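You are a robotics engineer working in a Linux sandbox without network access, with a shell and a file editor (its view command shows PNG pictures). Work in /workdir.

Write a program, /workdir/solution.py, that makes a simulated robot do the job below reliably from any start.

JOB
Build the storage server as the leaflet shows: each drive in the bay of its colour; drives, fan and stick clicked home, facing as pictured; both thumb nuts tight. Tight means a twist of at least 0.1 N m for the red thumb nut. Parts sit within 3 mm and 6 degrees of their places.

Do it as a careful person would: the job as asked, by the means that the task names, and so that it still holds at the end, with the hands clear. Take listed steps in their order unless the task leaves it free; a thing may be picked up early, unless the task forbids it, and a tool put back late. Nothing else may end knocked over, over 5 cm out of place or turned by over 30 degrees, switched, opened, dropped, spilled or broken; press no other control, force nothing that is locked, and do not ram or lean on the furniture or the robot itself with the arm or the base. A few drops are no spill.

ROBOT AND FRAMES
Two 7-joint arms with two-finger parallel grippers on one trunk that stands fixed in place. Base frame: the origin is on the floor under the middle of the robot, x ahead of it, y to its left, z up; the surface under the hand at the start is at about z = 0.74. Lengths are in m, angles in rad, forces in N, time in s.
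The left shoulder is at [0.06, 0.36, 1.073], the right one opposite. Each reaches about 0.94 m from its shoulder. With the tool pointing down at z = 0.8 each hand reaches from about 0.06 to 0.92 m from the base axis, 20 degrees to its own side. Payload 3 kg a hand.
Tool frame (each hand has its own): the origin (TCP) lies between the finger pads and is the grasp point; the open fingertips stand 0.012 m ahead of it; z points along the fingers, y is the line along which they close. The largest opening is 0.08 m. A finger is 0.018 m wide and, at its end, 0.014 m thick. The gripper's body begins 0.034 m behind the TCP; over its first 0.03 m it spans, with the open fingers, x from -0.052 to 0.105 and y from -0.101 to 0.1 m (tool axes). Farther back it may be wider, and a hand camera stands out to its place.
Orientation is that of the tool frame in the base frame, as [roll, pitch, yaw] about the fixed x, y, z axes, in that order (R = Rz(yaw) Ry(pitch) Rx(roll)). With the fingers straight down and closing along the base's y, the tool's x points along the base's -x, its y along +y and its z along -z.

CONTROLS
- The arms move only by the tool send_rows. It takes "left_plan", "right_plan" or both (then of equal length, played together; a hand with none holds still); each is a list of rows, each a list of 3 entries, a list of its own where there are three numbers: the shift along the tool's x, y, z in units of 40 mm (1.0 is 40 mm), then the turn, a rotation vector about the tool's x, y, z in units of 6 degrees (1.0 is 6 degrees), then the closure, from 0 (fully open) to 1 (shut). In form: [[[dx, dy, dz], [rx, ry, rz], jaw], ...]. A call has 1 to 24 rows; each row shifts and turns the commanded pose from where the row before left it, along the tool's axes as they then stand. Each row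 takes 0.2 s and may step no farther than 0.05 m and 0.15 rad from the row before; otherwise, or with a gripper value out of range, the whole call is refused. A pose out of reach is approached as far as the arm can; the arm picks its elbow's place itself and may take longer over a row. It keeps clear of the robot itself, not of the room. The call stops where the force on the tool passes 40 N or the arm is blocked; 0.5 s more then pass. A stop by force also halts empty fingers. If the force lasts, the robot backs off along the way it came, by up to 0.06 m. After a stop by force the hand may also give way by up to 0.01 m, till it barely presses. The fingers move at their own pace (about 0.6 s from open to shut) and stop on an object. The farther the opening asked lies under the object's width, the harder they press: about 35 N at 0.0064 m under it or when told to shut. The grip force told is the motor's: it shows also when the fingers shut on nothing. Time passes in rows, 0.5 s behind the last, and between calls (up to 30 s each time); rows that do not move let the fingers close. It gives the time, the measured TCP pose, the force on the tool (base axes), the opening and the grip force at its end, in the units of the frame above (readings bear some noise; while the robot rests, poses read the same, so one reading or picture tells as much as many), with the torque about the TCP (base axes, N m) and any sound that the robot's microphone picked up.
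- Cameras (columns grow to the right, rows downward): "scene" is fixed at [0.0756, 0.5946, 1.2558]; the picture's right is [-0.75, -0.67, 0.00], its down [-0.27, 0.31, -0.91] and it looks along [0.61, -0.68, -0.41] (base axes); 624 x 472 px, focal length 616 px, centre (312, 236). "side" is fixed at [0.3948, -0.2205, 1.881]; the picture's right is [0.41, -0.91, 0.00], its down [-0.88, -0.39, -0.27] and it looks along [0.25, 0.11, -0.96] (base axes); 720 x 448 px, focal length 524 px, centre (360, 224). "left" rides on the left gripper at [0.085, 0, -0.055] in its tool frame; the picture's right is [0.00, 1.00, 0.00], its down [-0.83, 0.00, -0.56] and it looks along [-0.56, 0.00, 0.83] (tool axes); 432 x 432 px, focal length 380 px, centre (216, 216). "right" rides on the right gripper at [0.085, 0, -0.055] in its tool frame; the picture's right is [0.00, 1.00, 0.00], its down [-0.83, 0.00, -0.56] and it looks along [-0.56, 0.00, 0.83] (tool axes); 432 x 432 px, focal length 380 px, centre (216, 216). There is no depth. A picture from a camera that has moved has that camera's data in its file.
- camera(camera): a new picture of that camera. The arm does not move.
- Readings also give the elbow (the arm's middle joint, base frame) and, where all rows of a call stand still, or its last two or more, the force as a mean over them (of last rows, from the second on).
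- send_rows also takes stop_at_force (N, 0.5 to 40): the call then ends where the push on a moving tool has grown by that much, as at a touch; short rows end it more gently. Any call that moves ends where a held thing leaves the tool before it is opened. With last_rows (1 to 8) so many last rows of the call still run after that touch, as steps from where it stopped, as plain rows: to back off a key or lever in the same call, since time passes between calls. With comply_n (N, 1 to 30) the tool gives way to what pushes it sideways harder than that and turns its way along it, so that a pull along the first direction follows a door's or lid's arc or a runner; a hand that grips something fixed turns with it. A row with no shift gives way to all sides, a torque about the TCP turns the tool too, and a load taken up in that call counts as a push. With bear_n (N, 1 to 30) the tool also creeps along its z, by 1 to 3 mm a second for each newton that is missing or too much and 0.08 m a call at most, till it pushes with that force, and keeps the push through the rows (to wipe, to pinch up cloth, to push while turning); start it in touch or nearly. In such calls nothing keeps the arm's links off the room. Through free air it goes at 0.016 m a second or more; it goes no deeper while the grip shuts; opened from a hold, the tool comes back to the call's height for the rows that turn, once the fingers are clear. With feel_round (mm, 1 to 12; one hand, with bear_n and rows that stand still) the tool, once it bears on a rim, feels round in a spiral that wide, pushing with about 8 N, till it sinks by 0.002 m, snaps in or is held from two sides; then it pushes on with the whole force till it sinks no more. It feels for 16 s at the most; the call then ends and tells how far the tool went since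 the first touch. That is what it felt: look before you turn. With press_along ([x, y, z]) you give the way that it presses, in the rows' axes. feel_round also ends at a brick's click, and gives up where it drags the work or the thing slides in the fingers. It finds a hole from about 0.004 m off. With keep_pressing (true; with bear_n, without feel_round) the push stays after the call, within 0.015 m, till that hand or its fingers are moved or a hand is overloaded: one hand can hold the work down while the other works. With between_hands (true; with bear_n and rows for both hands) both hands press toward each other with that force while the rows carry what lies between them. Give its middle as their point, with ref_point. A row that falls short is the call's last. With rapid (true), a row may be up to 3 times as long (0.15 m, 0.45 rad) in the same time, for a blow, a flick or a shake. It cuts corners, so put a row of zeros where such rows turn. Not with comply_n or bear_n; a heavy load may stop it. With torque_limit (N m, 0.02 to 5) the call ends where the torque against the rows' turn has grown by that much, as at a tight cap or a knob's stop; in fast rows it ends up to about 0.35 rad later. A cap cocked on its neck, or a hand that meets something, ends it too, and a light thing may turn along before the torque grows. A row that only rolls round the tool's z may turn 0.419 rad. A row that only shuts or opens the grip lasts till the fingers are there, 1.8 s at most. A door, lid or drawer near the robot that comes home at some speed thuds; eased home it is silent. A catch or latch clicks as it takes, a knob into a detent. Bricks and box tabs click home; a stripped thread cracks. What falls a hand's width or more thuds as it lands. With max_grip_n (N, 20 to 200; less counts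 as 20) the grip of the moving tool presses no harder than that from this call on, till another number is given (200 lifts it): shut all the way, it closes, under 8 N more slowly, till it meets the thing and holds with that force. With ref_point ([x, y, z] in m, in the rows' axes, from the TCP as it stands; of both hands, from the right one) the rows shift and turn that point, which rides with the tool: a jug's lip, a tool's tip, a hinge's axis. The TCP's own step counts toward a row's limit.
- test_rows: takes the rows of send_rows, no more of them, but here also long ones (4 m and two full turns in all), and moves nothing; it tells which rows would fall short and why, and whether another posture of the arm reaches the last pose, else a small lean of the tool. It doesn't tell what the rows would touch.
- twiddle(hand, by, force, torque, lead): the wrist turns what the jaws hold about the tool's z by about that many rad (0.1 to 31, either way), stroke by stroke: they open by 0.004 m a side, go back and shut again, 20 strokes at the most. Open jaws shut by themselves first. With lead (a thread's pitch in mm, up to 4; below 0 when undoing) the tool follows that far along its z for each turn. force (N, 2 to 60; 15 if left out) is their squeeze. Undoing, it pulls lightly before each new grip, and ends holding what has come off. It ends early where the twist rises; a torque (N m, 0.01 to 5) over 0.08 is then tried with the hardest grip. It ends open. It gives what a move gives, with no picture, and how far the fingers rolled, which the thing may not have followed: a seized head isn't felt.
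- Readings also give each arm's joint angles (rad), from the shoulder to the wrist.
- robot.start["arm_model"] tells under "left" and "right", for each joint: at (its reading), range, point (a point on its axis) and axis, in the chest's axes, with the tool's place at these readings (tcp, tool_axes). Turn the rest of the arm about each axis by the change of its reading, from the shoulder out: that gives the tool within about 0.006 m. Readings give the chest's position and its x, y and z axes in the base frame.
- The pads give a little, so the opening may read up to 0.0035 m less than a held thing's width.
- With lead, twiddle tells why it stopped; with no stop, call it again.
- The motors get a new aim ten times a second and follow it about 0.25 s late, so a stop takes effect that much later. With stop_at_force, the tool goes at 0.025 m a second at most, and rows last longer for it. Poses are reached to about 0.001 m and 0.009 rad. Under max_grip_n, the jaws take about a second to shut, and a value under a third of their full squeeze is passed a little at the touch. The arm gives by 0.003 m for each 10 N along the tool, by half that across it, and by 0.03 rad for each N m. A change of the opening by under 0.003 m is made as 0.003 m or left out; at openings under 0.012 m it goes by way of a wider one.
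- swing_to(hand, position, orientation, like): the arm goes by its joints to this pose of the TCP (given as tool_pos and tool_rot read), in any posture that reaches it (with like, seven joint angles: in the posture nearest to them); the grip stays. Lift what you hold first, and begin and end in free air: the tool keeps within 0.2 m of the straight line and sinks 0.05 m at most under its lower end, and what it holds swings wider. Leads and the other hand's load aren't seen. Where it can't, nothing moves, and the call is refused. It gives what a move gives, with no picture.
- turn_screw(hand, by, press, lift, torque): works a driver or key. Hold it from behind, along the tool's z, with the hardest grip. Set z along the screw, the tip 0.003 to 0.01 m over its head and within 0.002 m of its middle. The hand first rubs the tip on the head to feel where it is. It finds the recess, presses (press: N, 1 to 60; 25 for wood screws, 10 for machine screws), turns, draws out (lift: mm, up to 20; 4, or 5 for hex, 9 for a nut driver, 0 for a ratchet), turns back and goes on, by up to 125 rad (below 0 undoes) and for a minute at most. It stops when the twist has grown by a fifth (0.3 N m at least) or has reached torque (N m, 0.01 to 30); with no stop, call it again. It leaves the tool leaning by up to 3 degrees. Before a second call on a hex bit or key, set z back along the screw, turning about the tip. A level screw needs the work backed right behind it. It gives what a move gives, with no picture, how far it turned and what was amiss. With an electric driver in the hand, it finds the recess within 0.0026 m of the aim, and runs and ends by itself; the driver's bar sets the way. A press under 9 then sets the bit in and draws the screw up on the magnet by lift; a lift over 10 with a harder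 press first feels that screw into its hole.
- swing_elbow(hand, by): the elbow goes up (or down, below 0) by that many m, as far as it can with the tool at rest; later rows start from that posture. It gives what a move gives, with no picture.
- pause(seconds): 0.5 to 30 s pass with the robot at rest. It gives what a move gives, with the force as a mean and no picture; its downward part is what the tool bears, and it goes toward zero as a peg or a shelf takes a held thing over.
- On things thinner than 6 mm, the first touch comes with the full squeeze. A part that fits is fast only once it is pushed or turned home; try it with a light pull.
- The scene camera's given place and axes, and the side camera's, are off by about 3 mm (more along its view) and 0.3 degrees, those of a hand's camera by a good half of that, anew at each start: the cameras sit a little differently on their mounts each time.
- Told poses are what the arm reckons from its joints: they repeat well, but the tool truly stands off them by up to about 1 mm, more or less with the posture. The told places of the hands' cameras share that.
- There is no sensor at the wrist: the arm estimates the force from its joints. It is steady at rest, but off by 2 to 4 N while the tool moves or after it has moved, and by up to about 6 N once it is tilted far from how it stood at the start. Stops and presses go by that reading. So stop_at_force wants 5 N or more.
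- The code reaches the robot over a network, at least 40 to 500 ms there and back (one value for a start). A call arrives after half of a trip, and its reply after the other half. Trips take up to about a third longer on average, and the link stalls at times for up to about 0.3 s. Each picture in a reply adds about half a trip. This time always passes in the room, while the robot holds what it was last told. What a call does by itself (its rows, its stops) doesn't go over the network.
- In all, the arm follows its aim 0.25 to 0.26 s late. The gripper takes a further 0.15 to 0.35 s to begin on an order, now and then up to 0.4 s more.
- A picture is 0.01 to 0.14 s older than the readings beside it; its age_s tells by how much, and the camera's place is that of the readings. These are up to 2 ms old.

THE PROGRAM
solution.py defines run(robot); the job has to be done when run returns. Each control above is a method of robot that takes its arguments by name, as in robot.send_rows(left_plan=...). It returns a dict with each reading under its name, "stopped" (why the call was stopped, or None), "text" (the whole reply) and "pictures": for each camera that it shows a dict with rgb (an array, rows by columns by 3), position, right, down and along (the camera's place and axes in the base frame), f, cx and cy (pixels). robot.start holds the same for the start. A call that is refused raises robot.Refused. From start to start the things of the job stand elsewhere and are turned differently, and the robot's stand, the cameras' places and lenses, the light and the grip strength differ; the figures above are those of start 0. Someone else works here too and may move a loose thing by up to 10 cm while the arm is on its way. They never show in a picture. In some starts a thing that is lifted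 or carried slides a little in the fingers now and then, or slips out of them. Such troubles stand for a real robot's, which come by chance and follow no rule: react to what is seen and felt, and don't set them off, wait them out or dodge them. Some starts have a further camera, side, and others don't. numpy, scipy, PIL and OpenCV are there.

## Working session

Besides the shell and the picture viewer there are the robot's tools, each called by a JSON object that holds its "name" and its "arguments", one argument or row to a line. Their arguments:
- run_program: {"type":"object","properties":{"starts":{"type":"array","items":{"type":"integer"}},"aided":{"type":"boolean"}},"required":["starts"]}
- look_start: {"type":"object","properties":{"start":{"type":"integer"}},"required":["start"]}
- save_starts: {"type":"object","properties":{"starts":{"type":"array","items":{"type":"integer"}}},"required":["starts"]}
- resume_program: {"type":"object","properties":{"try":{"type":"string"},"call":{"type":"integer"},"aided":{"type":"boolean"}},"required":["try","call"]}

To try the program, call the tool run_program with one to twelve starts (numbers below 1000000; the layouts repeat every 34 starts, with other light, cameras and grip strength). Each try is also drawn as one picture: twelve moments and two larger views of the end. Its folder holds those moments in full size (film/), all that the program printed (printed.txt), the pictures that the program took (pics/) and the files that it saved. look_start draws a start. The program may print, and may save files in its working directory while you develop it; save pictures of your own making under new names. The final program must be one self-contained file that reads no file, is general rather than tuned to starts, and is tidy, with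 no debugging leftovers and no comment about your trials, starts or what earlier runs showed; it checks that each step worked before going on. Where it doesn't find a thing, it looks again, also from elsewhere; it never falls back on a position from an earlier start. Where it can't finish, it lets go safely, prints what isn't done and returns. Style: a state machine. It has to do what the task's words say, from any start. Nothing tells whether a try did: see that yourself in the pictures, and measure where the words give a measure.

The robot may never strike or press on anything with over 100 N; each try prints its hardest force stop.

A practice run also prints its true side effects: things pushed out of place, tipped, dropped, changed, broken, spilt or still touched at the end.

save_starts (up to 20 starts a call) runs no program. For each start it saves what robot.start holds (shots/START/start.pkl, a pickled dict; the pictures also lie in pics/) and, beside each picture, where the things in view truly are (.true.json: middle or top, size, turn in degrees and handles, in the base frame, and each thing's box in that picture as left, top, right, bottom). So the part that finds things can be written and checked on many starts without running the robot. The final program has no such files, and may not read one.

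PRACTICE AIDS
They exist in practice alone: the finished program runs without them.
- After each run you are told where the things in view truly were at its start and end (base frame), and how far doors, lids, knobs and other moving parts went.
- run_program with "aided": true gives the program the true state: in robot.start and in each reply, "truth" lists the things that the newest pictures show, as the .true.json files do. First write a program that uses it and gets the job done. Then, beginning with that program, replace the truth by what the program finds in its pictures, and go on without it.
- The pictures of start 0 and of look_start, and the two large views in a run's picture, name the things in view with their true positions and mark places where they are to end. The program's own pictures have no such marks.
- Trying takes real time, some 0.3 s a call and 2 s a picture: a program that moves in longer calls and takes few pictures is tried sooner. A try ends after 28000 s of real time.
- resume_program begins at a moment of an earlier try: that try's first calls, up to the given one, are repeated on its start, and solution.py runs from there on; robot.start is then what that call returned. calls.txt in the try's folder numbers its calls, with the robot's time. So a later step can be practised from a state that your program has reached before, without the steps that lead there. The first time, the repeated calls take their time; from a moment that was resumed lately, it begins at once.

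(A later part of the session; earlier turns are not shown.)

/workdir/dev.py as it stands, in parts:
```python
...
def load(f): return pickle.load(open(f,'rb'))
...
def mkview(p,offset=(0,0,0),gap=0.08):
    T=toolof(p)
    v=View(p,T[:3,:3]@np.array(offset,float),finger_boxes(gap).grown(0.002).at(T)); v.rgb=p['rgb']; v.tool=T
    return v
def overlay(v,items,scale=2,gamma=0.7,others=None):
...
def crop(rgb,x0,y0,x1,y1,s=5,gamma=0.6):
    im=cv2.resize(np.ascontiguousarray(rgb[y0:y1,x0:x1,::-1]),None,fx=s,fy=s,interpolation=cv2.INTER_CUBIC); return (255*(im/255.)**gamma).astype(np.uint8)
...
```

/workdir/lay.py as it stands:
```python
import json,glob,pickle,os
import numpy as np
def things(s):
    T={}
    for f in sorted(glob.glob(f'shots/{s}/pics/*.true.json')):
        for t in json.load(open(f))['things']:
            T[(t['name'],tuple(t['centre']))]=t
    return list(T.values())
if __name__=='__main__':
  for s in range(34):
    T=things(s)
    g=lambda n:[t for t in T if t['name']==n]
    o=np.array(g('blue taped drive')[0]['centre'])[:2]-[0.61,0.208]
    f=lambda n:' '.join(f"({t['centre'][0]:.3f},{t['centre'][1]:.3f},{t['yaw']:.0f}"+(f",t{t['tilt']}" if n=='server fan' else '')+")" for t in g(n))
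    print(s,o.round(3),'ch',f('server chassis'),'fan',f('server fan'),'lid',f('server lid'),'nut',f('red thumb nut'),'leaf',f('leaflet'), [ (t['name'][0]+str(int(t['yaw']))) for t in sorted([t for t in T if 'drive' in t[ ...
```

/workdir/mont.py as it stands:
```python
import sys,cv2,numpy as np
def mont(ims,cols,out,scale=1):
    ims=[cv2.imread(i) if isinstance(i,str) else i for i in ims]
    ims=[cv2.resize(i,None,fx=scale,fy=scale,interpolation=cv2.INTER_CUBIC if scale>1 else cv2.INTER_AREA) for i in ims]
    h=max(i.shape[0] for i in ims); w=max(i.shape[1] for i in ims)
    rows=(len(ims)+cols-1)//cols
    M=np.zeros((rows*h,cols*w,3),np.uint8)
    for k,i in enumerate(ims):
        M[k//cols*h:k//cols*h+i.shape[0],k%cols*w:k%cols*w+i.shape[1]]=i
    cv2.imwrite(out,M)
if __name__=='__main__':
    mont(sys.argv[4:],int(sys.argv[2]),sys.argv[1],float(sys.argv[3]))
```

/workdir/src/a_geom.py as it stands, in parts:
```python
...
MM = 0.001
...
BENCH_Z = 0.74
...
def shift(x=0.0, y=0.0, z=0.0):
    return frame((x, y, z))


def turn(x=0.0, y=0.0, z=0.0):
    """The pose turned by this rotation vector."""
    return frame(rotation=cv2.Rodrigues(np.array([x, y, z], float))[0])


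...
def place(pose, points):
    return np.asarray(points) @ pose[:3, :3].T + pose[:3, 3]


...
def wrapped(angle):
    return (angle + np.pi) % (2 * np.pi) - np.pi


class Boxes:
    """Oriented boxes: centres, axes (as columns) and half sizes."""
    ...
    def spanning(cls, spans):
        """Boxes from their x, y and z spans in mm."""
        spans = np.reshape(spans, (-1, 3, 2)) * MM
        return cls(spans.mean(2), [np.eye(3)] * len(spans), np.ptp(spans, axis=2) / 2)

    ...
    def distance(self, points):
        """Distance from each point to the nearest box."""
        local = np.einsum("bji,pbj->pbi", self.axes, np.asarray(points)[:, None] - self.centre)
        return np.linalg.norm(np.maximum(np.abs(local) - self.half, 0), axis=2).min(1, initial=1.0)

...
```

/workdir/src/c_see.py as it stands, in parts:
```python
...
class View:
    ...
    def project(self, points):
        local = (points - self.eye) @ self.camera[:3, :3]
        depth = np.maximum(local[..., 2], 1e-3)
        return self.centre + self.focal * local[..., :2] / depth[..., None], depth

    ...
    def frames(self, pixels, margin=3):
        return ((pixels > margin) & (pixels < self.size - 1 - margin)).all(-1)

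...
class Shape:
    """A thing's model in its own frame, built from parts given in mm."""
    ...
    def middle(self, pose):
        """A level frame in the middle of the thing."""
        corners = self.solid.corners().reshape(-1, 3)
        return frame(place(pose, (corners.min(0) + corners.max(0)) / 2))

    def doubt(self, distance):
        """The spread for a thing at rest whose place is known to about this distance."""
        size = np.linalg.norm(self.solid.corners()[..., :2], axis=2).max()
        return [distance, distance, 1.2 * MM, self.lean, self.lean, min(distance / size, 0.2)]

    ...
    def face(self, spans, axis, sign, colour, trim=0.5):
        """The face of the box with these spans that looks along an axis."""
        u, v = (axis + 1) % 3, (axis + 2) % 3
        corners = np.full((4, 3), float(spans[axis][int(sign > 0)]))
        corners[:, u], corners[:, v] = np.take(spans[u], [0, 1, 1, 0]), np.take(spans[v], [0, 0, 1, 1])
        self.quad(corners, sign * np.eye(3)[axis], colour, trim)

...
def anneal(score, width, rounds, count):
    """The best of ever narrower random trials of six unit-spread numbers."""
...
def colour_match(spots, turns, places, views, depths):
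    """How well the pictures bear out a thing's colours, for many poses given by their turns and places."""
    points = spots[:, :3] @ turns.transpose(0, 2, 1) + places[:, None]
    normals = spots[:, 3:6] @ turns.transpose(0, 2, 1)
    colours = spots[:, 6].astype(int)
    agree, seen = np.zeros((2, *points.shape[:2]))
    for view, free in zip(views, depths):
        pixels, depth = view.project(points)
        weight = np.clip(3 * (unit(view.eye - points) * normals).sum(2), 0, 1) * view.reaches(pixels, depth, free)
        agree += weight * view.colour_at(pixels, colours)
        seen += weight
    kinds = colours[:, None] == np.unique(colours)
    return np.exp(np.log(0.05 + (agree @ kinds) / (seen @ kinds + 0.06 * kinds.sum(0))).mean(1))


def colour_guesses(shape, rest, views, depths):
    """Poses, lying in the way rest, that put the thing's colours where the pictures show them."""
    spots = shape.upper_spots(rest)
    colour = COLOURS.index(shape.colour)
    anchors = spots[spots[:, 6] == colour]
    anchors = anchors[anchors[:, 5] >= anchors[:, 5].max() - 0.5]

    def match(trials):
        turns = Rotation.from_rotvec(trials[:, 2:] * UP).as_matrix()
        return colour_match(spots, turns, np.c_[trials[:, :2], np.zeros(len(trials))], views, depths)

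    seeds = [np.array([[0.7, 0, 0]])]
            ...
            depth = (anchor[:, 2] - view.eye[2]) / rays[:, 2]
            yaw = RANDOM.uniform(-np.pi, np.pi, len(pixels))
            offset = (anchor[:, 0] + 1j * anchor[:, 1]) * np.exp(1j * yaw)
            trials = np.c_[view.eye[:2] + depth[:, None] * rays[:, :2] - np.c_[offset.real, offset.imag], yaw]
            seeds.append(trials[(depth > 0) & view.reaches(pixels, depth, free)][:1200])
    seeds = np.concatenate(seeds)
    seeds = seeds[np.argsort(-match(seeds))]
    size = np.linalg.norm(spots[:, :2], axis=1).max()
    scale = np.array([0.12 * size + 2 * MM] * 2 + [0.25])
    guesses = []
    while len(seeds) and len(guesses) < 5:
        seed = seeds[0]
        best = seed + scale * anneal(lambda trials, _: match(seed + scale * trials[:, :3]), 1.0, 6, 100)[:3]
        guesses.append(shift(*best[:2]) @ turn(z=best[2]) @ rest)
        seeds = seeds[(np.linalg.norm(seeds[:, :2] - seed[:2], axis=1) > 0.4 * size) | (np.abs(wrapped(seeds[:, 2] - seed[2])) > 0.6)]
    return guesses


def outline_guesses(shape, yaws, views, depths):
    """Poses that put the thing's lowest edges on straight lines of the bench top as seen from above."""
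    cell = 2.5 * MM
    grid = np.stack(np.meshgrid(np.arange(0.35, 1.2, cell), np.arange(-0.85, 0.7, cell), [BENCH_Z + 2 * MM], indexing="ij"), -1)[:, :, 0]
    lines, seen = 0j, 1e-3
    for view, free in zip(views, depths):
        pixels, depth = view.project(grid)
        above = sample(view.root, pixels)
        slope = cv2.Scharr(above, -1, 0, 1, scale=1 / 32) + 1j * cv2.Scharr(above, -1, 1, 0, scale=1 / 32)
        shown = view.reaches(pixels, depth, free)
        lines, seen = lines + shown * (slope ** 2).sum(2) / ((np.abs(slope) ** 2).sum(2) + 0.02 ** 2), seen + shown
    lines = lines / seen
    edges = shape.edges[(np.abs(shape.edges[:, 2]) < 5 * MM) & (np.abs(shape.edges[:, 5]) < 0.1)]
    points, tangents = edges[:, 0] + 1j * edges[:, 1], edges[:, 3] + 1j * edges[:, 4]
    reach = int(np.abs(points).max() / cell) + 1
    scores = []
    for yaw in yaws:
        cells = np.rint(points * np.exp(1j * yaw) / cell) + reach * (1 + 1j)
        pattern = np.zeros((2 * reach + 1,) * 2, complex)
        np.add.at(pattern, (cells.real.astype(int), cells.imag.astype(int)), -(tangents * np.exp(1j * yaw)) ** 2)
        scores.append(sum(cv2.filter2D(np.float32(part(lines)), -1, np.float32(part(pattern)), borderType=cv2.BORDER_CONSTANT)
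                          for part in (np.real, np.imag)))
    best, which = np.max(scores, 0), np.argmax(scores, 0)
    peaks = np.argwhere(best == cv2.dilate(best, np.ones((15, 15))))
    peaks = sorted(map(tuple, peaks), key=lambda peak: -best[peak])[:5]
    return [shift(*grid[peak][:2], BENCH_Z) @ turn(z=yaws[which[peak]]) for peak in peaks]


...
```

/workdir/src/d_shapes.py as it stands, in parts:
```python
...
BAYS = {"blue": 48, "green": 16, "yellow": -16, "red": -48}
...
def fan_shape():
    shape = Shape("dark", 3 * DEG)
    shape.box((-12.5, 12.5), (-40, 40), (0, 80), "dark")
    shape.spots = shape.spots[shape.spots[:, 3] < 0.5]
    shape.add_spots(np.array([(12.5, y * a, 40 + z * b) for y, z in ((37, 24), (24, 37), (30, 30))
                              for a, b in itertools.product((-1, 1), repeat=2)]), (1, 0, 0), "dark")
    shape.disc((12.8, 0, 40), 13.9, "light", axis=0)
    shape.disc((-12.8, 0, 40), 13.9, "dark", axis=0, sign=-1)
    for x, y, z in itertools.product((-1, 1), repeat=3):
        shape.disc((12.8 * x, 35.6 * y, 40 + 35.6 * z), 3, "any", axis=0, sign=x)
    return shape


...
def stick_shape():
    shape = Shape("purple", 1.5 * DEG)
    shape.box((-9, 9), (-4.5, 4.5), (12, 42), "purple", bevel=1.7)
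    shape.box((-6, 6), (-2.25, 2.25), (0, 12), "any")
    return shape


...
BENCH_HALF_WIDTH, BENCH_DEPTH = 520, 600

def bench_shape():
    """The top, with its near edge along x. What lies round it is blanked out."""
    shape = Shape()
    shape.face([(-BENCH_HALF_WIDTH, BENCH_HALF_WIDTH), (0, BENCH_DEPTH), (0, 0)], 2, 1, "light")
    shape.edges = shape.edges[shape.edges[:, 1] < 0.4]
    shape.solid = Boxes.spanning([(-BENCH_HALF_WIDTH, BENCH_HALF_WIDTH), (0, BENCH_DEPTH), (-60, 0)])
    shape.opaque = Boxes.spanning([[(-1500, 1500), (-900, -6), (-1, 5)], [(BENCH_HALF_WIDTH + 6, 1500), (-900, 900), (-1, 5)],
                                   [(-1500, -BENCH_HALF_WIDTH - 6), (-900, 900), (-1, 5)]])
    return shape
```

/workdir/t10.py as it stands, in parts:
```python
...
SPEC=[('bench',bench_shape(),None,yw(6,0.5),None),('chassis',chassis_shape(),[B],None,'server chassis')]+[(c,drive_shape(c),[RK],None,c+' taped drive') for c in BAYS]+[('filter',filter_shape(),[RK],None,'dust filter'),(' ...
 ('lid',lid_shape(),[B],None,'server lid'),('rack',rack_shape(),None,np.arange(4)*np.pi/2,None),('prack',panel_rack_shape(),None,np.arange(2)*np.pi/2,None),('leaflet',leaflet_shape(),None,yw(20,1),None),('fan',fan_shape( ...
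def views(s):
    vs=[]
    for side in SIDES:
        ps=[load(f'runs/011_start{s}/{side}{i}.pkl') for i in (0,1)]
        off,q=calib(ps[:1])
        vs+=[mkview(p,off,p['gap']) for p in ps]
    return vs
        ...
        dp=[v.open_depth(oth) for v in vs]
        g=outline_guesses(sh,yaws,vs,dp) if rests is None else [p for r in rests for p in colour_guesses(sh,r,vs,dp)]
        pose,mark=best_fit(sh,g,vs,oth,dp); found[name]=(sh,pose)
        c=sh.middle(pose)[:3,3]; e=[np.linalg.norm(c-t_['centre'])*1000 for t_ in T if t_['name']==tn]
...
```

```bash
cd /workdir && python - <<'EOF'
s=open('src/c_see.py').read()
s=s.replace('''def colour_guesses(shape, rest, views, depths):''','''def colour_guesses(shape, rest, views, others, depths):''')
s=s.replace('''        return colour_match(spots, turns, np.c_[trials[:, :2], np.zeros(len(trials))], views, depths)
''','''        taken = others.distance(np.c_[trials[:, :2], np.full(len(trials), BENCH_Z + 2 * MM)]) == 0
        return colour_match(spots, turns, np.c_[trials[:, :2], np.zeros(len(trials))], views, depths) * (1 - 0.2 * taken)
''')
s=s.replace('''    while len(seeds) and len(guesses) < 5:
        seed = seeds[0]
        best = seed + scale * anneal(lambda trials, _: match(seed + scale * trials[:, :3]), 1.0, 6, 100)[:3]
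        guesses.append(shift(*best[:2]) @ turn(z=best[2]) @ rest)
        seeds = seeds[(np.linalg.norm(seeds[:, :2] - seed[:2], axis=1) > 0.4 * size) | (np.abs(wrapped(seeds[:, 2] - seed[2])) > 0.6)]
''','''    while len(seeds) and len(guesses) < 4:
        seed = seeds[0]
        best = seed + scale * anneal(lambda trials, _: match(seed + scale * trials[:, :3]), 1.0, 7, 200)[:3]
        guesses.append(shift(*best[:2]) @ turn(z=best[2]) @ rest)
        seeds = seeds[np.linalg.norm(seeds[:, :2] - seed[:2], axis=1) > 0.6 * size + 5 * MM]
''').replace('[0.12 * size + 2 * MM] * 2 + [0.25]','[0.12 * size + 2 * MM] * 2 + [0.5]')
s=s.replace('''    return np.exp(np.log(0.05 + (agree @ kinds) / (seen @ kinds + 0.06 * kinds.sum(0))).mean(1))''','''    in_sight = np.minimum(seen, 1) @ kinds / kinds.sum(0)
    return np.exp(np.log(0.05 + (agree @ kinds) / (seen @ kinds + 1e-6) * in_sight / (in_sight + 0.15)).mean(1))''')
s=s.replace('.sum(2) + 0.02 ** 2), seen + shown','.sum(2) + 0.01 ** 2), seen + shown')
open('src/c_see.py','w').write(s)
s=open('src/d_shapes.py').read()
s=s.replace('((37, 24), (24, 37), (30, 30))','((38, 29), (29, 38), (31, 31))')
s=s.replace('''    shape.opaque = Boxes.spanning([[(-1500, 1500), (-900, -6), (-1, 5)], [(BENCH_HALF_WIDTH + 6, 1500), (-900, 900), (-1, 5)],
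                                   [(-1500, -BENCH_HALF_WIDTH - 6), (-900, 900), (-1, 5)]])''','''    shape.opaque = Boxes.spanning([[(-1500, 1500), (-900, 3), (-1, 1)], [(BENCH_HALF_WIDTH - 3, 1500), (-900, 900), (-1, 1)],
                                   [(-1500, 3 - BENCH_HALF_WIDTH), (-900, 900), (-1, 1)]])''')
open('src/d_shapes.py','w').write(s)
s=open('t10.py').read()
s=s.replace('colour_guesses(sh,r,vs,dp)','colour_guesses(sh,r,vs,oth,dp)')
s=s.replace("def views(s)","SPEC=[x for n in ('bench','leaflet','chassis','lid','prack',*BAYS,'filter','stick','rack','fan','nut','nut2') for x in SPEC if x[0]==n]\ndef views(s)")
open('t10.py','w').write(s)
EOF
export OMP_NUM_THREADS=1 OPENBLAS_NUM_THREADS=1; (python t10.py 0 1 2 4 5 8 > tmp/a.txt 2>&1 &  python t10.py 12 15 16 17 20 30 > tmp/b.txt 2>&1; wait); cat tmp/a.txt tmp/b.txt | sed 's/|blue.*|red/|red/; s/|filt.*|stic/|stic/'
```

```text
Traceback (most recent call last):
  File "/workdir/t10.py", line 24, in <module>
    c=sh.middle(pose)[:3,3]; e=[np.linalg.norm(c-t_['centre'])*1000 for t_ in T if t_['name']==tn]
      ~~~~~~~~~^^^^^^
  File "all", line 406, in middle
  File "all", line 38, in place
    key may be a tuple of keys -> product of poses"""
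                                ^^^^^^^^^^^^
TypeError: 'NoneType' object is not subscriptable
Traceback (most recent call last):
  File "/workdir/t10.py", line 24, in <module>
    c=sh.middle(pose)[:3,3]; e=[np.linalg.norm(c-t_['centre'])*1000 for t_ in T if t_['name']==tn]
      ~~~~~~~~~^^^^^^
  File "all", line 406, in middle
  File "all", line 38, in place
    key may be a tuple of keys -> product of poses"""
                                ^^^^^^^^^^^^
TypeError: 'NoneType' object is not subscriptable
```

```bash
cd /workdir && sed -i 's/pose,mark=best_fit(sh,g,vs,oth,dp); found/pose,mark=best_fit(sh,g,vs,oth,dp); pose=np.eye(4) if pose is None else pose; found/' t10.py
export OMP_NUM_THREADS=1 OPENBLAS_NUM_THREADS=1; (python t10.py 0 1 2 4 5 8 > tmp/a.txt 2>&1 &  python t10.py 12 15 16 17 20 30 > tmp/b.txt 2>&1; wait); cat tmp/a.txt tmp/b.txt | sed 's/|blue.*|red/|red/; s/|filt.*|stic/|stic/; s/([-0-9,.]*)//g'
```

```text
0: benc 0.00 |leaf 0.66 |chas 0.69 e1|lid 0.81 e1|prac 0.77 |red 0.75 e2|stic 0.45 e1|rack 0.75 |fan 0.79 e2|nut 0.91 e1|nut2 0.87 e1|fan2 0.59 e733|nut3 0.58 e3| 22s
1: benc 0.00 |leaf 0.64 |chas 0.70 e1|lid 0.77 e1|prac 0.70 |red 0.76 e0|stic 0.44 e1|rack 0.74 |fan 0.81 e2|nut 0.89 e1|nut2 0.87 e1|fan2 0.53 e721|nut3 0.21 e1| 21s
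2: benc 0.00 |leaf 0.18 |chas 0.43 e1|lid 0.30 e413|prac 0.50 |red 0.49 e217|stic 0.47 e2|rack 0.69 |fan 0.44 e323|nut 0.91 e2|nut2 0.81 e5|fan2 0.38 e410|nut3 0.21 e2| 20s
4: benc 0.00 |leaf 0.70 |chas 0.71 e2|lid 0.83 e2|prac 0.75 |red 0.71 e2|stic 0.46 e1|rack 0.75 |fan 0.80 e1|nut 0.92 e2|nut2 0.87 e4|fan2 0.53 e508|nut3 0.21 e2| 22s
5: benc 0.00 |leaf 0.55 |chas 0.67 e4|lid 0.25 e323|prac 0.76 |red 0.73 e2|stic 0.45 e2|rack 0.70 |fan 0.45 e682|nut 0.87 e3|nut2 0.84 e5|fan2 0.85 e2|nut3 0.20 e3| 20s
8: benc 0.00 |leaf 0.17 |chas 0.52 e2|lid 0.79 e2|prac 0.78 |red 0.28 e397|stic 0.00 e1088|rack 0.43 |fan 0.81 e1|nut 0.88 e3|nut2 0.88 e2|fan2 0.46 e61|nut3 0.82 e1| 18s
12: benc 0.00 |leaf 0.64 |chas 0.70 e1|lid 0.81 e1|prac 0.71 |red 0.37 e222|stic 0.46 e2|rack 0.74 |fan 0.81 e3|nut 0.90 e1|nut2 0.87 e2|fan2 0.47 e779|nut3 0.21 e1| 21s
15: benc 0.00 |leaf 0.59 |chas 0.68 e2|lid 0.80 e2|prac 0.79 |red 0.72 e1|stic 0.42 e0|rack 0.76 |fan 0.50 e446|nut 0.87 e3|nut2 0.85 e1|fan2 0.49 e453|nut3 0.21 e3| 21s
16: benc 0.00 |leaf 0.16 |chas 0.62 e3|lid 0.21 e338|prac 0.46 |red 0.63 e2|stic 0.40 e2|rack 0.34 |fan 0.63 e3|nut 0.85 e4|nut2 0.20 e4|fan2 0.37 e367|nut3 0.20 e4| 17s
17: benc 0.00 |leaf 0.60 |chas 0.69 e1|lid 0.79 e1|prac 0.73 |red 0.72 e1|stic 0.44 e1|rack 0.77 |fan 0.81 e1|nut 0.90 e2|nut2 0.87 e3|fan2 0.50 e795|nut3 0.21 e2| 22s
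20: benc 0.00 |leaf 0.56 |chas 0.67 e3|lid 0.76 e4|prac 0.77 |red 0.67 e1|stic 0.45 e1|rack 0.71 |fan 0.56 e820|nut 0.91 e3|nut2 0.84 e2|fan2 0.43 e840|nut3 0.20 e2| 21s
30: benc 0.00 |leaf 0.67 |chas 0.69 e1|lid 0.73 e2|prac 0.71 |red 0.72 e0|stic 0.36 e1|rack 0.72 |fan 0.81 e1|nut 0.89 e1|nut2 0.89 e2|fan2 0.52 e784|nut3 0.21 e1| 22s
```

```bash
cd /workdir && python - <<'EOF'
s=open('src/d_shapes.py').read()
i=s.index('def bench_shape')
s=s[:i]+'''def bench_shape():
    """The top, with its near edge along x."""
    shape = Shape()
    shape.face([(-BENCH_HALF_WIDTH, BENCH_HALF_WIDTH), (0, BENCH_DEPTH), (0, 0)], 2, 1, "light")
    shape.edges = shape.edges[shape.edges[:, 1] < 0.4]
    shape.solid = Boxes.spanning([(-BENCH_HALF_WIDTH, BENCH_HALF_WIDTH), (0, BENCH_DEPTH), (-60, 0)])
    return shape


BEYOND_BENCH = Boxes.spanning([[(-1500, 1500), (-900, 3), (-1, 1)], [(BENCH_HALF_WIDTH - 3, 1500), (-900, 900), (-1, 1)],
                               [(-1500, 3 - BENCH_HALF_WIDTH), (-900, 900), (-1, 1)]])
'''
open('src/d_shapes.py','w').write(s)
EOF
python - <<'EOF'
import pickle
d=pickle.load(open('/workdir/shots/0/start.pkl','rb'))
print(list(d.keys())); print(d['text'][:300] if 'text' in d else '')
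EOF
grep -h -i -m3 'sound\|heard\|click\|thud' runs/*/printed.txt | cut -c1-300 | head -5; cat runs/010_start11/calls.txt | head -8 | cut -c1-200; cat ex4.py ex5.py | head -50; ls runs/006_start6/*.pkl | xargs -n1 basename | tr '\n' ' '
```

```text
['stopped', 'text', 't', 'left_tool_pos', 'left_tool_rot', 'left_force', 'left_moment', 'left_finger_gap', 'left_finger_force', 'left_joint angles', 'left_elbow', 'right_tool_pos', 'right_tool_rot', 'right_force', 'right_moment', 'right_finger_gap', 'right_finger_force', 'right_joint angles', 'right_elbow', 'chest position', 'chest axes', 'pictures', 'arm_model']
t: 0.0
left_tool_pos: [0.6282, 0.283, 1.0814]
left_tool_rot: [3.141, 0.0, -3.14]
left_force: [0.0, 0.0, 0.0]
left_moment: [0.0, 0.0, 0.0]
left_finger_gap: 0.08
left_finger_force: 0.1
left_joint angles: [0.07, 0.07, 0.066, 1.955, -0.005, 1.117, 0.14]
left_elbow: [0.163, 0.3472, 1.3821]
right_tool_pos
1 1.9 s send_rows
2 3.9 s send_rows
3 7.2 s swing_to
4 7.5 s camera
5 11.0 s send_rows
6 11.5 s camera
7 13.7 s send_rows
8 14.0 s camera
def run(robot):
    h=H(robot)
    c=np.array([0.7475,-0.031,0.795]); R=Rz(np.radians(-90))@DOWN
    h.go('left',[0.5,0.45,1.1])
    h.go('right',c+[-0.1,-0.1,0.2],R)
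    h.go('right',c+[0,0,0.15],R)
    for d in ([0.001,0,0],[0.001,0,0],[0,0,0],[0,0.001,0],[0,0.002,0],[0,0,0]):
        h.go('right',c+[0,0,0.15]+d,R)
    h.go('right',c+[0,0,0.025],R)
    h.cam('right','right','g0')
    h.go('right',c,R,step=0.004,stop_at_force=10)
    h.cam('right','right','g1')
    grip(h,'right',1,4); extra(h)
    r=robot.pause(seconds=1); print(r['right_force'],r['right_moment'])
    h.go('right',c+[0,0,0.035],R,step=0.005); extra(h)
    r=robot.pause(seconds=1); print(r['right_force'],r['right_moment'])
    truth(h,'chassis')
    R=Rz(np.radians(-150))@DOWN
    h.go('right',c+[-0.08,0,0.035],R,step=0.01); extra(h)
    truth(h,'chassis')
    h.go('right',c+[-0.08,0,0.0],R,step=0.004,stop_at_force=15); extra(h)
    grip(h,'right',0,4)
    h.go('right',c+[-0.08,0,0.15],R)
    truth(h,'chassis')
def run(robot):
    h=H(robot)
    c=np.array([0.55,-0.02,1.05])
    h.go('left',[0.5,0.45,1.1])
    h.go('right',c,DOWN,jaw=0.5)
    p,R=viewpose(c+[0,0,0.08],-90,2,0.42)
    # camera under the hand
    C=R@CAMR@Rz(np.pi); R2=C@CAMR.T; p2=p+R@CAMP-R2@CAMP
    swing(h,'left',p2,R2)
    def snap(n):
        pic=h.cam('left','left'); pic['tool']=h.pose('right'); pickle.dump(pic,open(n+'.pkl','wb')); print(h.last['right_joint angles'],h.last['right_finger_gap'])
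    snap('h0')
    h.go('right',c,Rz(np.pi/2)@DOWN); snap('h1')
    h.go('left',p2+[0,-0.2,-0.07],R2); snap('h2')
    h.go('right',c,DOWN); snap('h3')
    h.go('left',p2+[0,0,0],R2)
    h.go('right',c,Rz(np.pi/2)@DOWN)
    h.go('right',c,Rz(np.pi)@DOWN); snap('h4')
    for j in (0,0.25,0.5,0.75,1):
        grip(h,'right',j); h.cam('right','right',f'j{int(j*100)}')
c_back.pkl c_ob.pkl c_ob2.pkl c_r.pkl c_top.pkl c_top1.pkl c_top2.pkl c_top3.pkl fan.pkl l_ob.pkl l_top.pkl l_top2.pkl nut.pkl p_ob.pkl p_ob2.pkl p_top.pkl post.pkl r_ob.pkl r_ob2.pkl r_top.pkl r_top1.pkl r_top2.pkl usb.pkl 
```

```bash
cd /workdir && cat > t15.py <<'EOF'
from dev import *
import lay
T=lay.things(6); t=[t for t in T if 'stick' in t['name']][0]; print(t)
P=shift(*t['centre'][:2],0.744)@turn(z=-np.pi/2); sh=stick_shape()
ims=[]
for n in ('usb','r_ob','r_ob2','r_top','r_top1','r_top2'):
    p=load(f'runs/006_start6/{n}.pkl'); v=mkview(p,np.array([0.26,0.63,0.24])*MM)
    c,d=v.project(place(P,[0,0,0.025]))
    if not v.frames(c): continue
    Q,share=fit(sh,P,[v],Boxes(),sh.middle(P),sh.doubt(3*MM)); print(n,share,v.eye-P[:3,3])
    r=int(0.03*380/d); x,y=c.astype(int); x=np.clip(x,r,432-r); y=np.clip(y,r,432-r)
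    a=cv2.resize(crop(v.rgb,x-r,y-r,x+r,y+r,1,0.8),(300,300),interpolation=cv2.INTER_CUBIC)
    o=overlay(v,[(sh,Q)],4,0.8)[4*(y-r):4*(y+r),4*(x-r):4*(x+r)]
    ims+=[a,cv2.resize(o,(300,300))]
mont(ims,4,'tmp/a.png')
EOF
python t15.py
```

```text
{'name': 'purple boot stick', 'centre': [0.71, 0.355, 0.765], 'size': [0.018, 0.009, 0.042], 'yaw': -90.0, 'tilt': 0, 'foot_top_z': [0.744, 0.786], 'box': [186, 147, 199, 157]}
r_ob 0.41182533499726237 [-0.18 -0.07  0.32]
r_ob2 0.4085401017643733 [-0.14  0.03  0.32]
r_top 0.3565787728878431 [-0.05 -0.07  0.35]
r_top1 0.4912114465799747 [-0.1  -0.07  0.29]
r_top2 0.4931916533239989 [ 0.01 -0.07  0.26]
```

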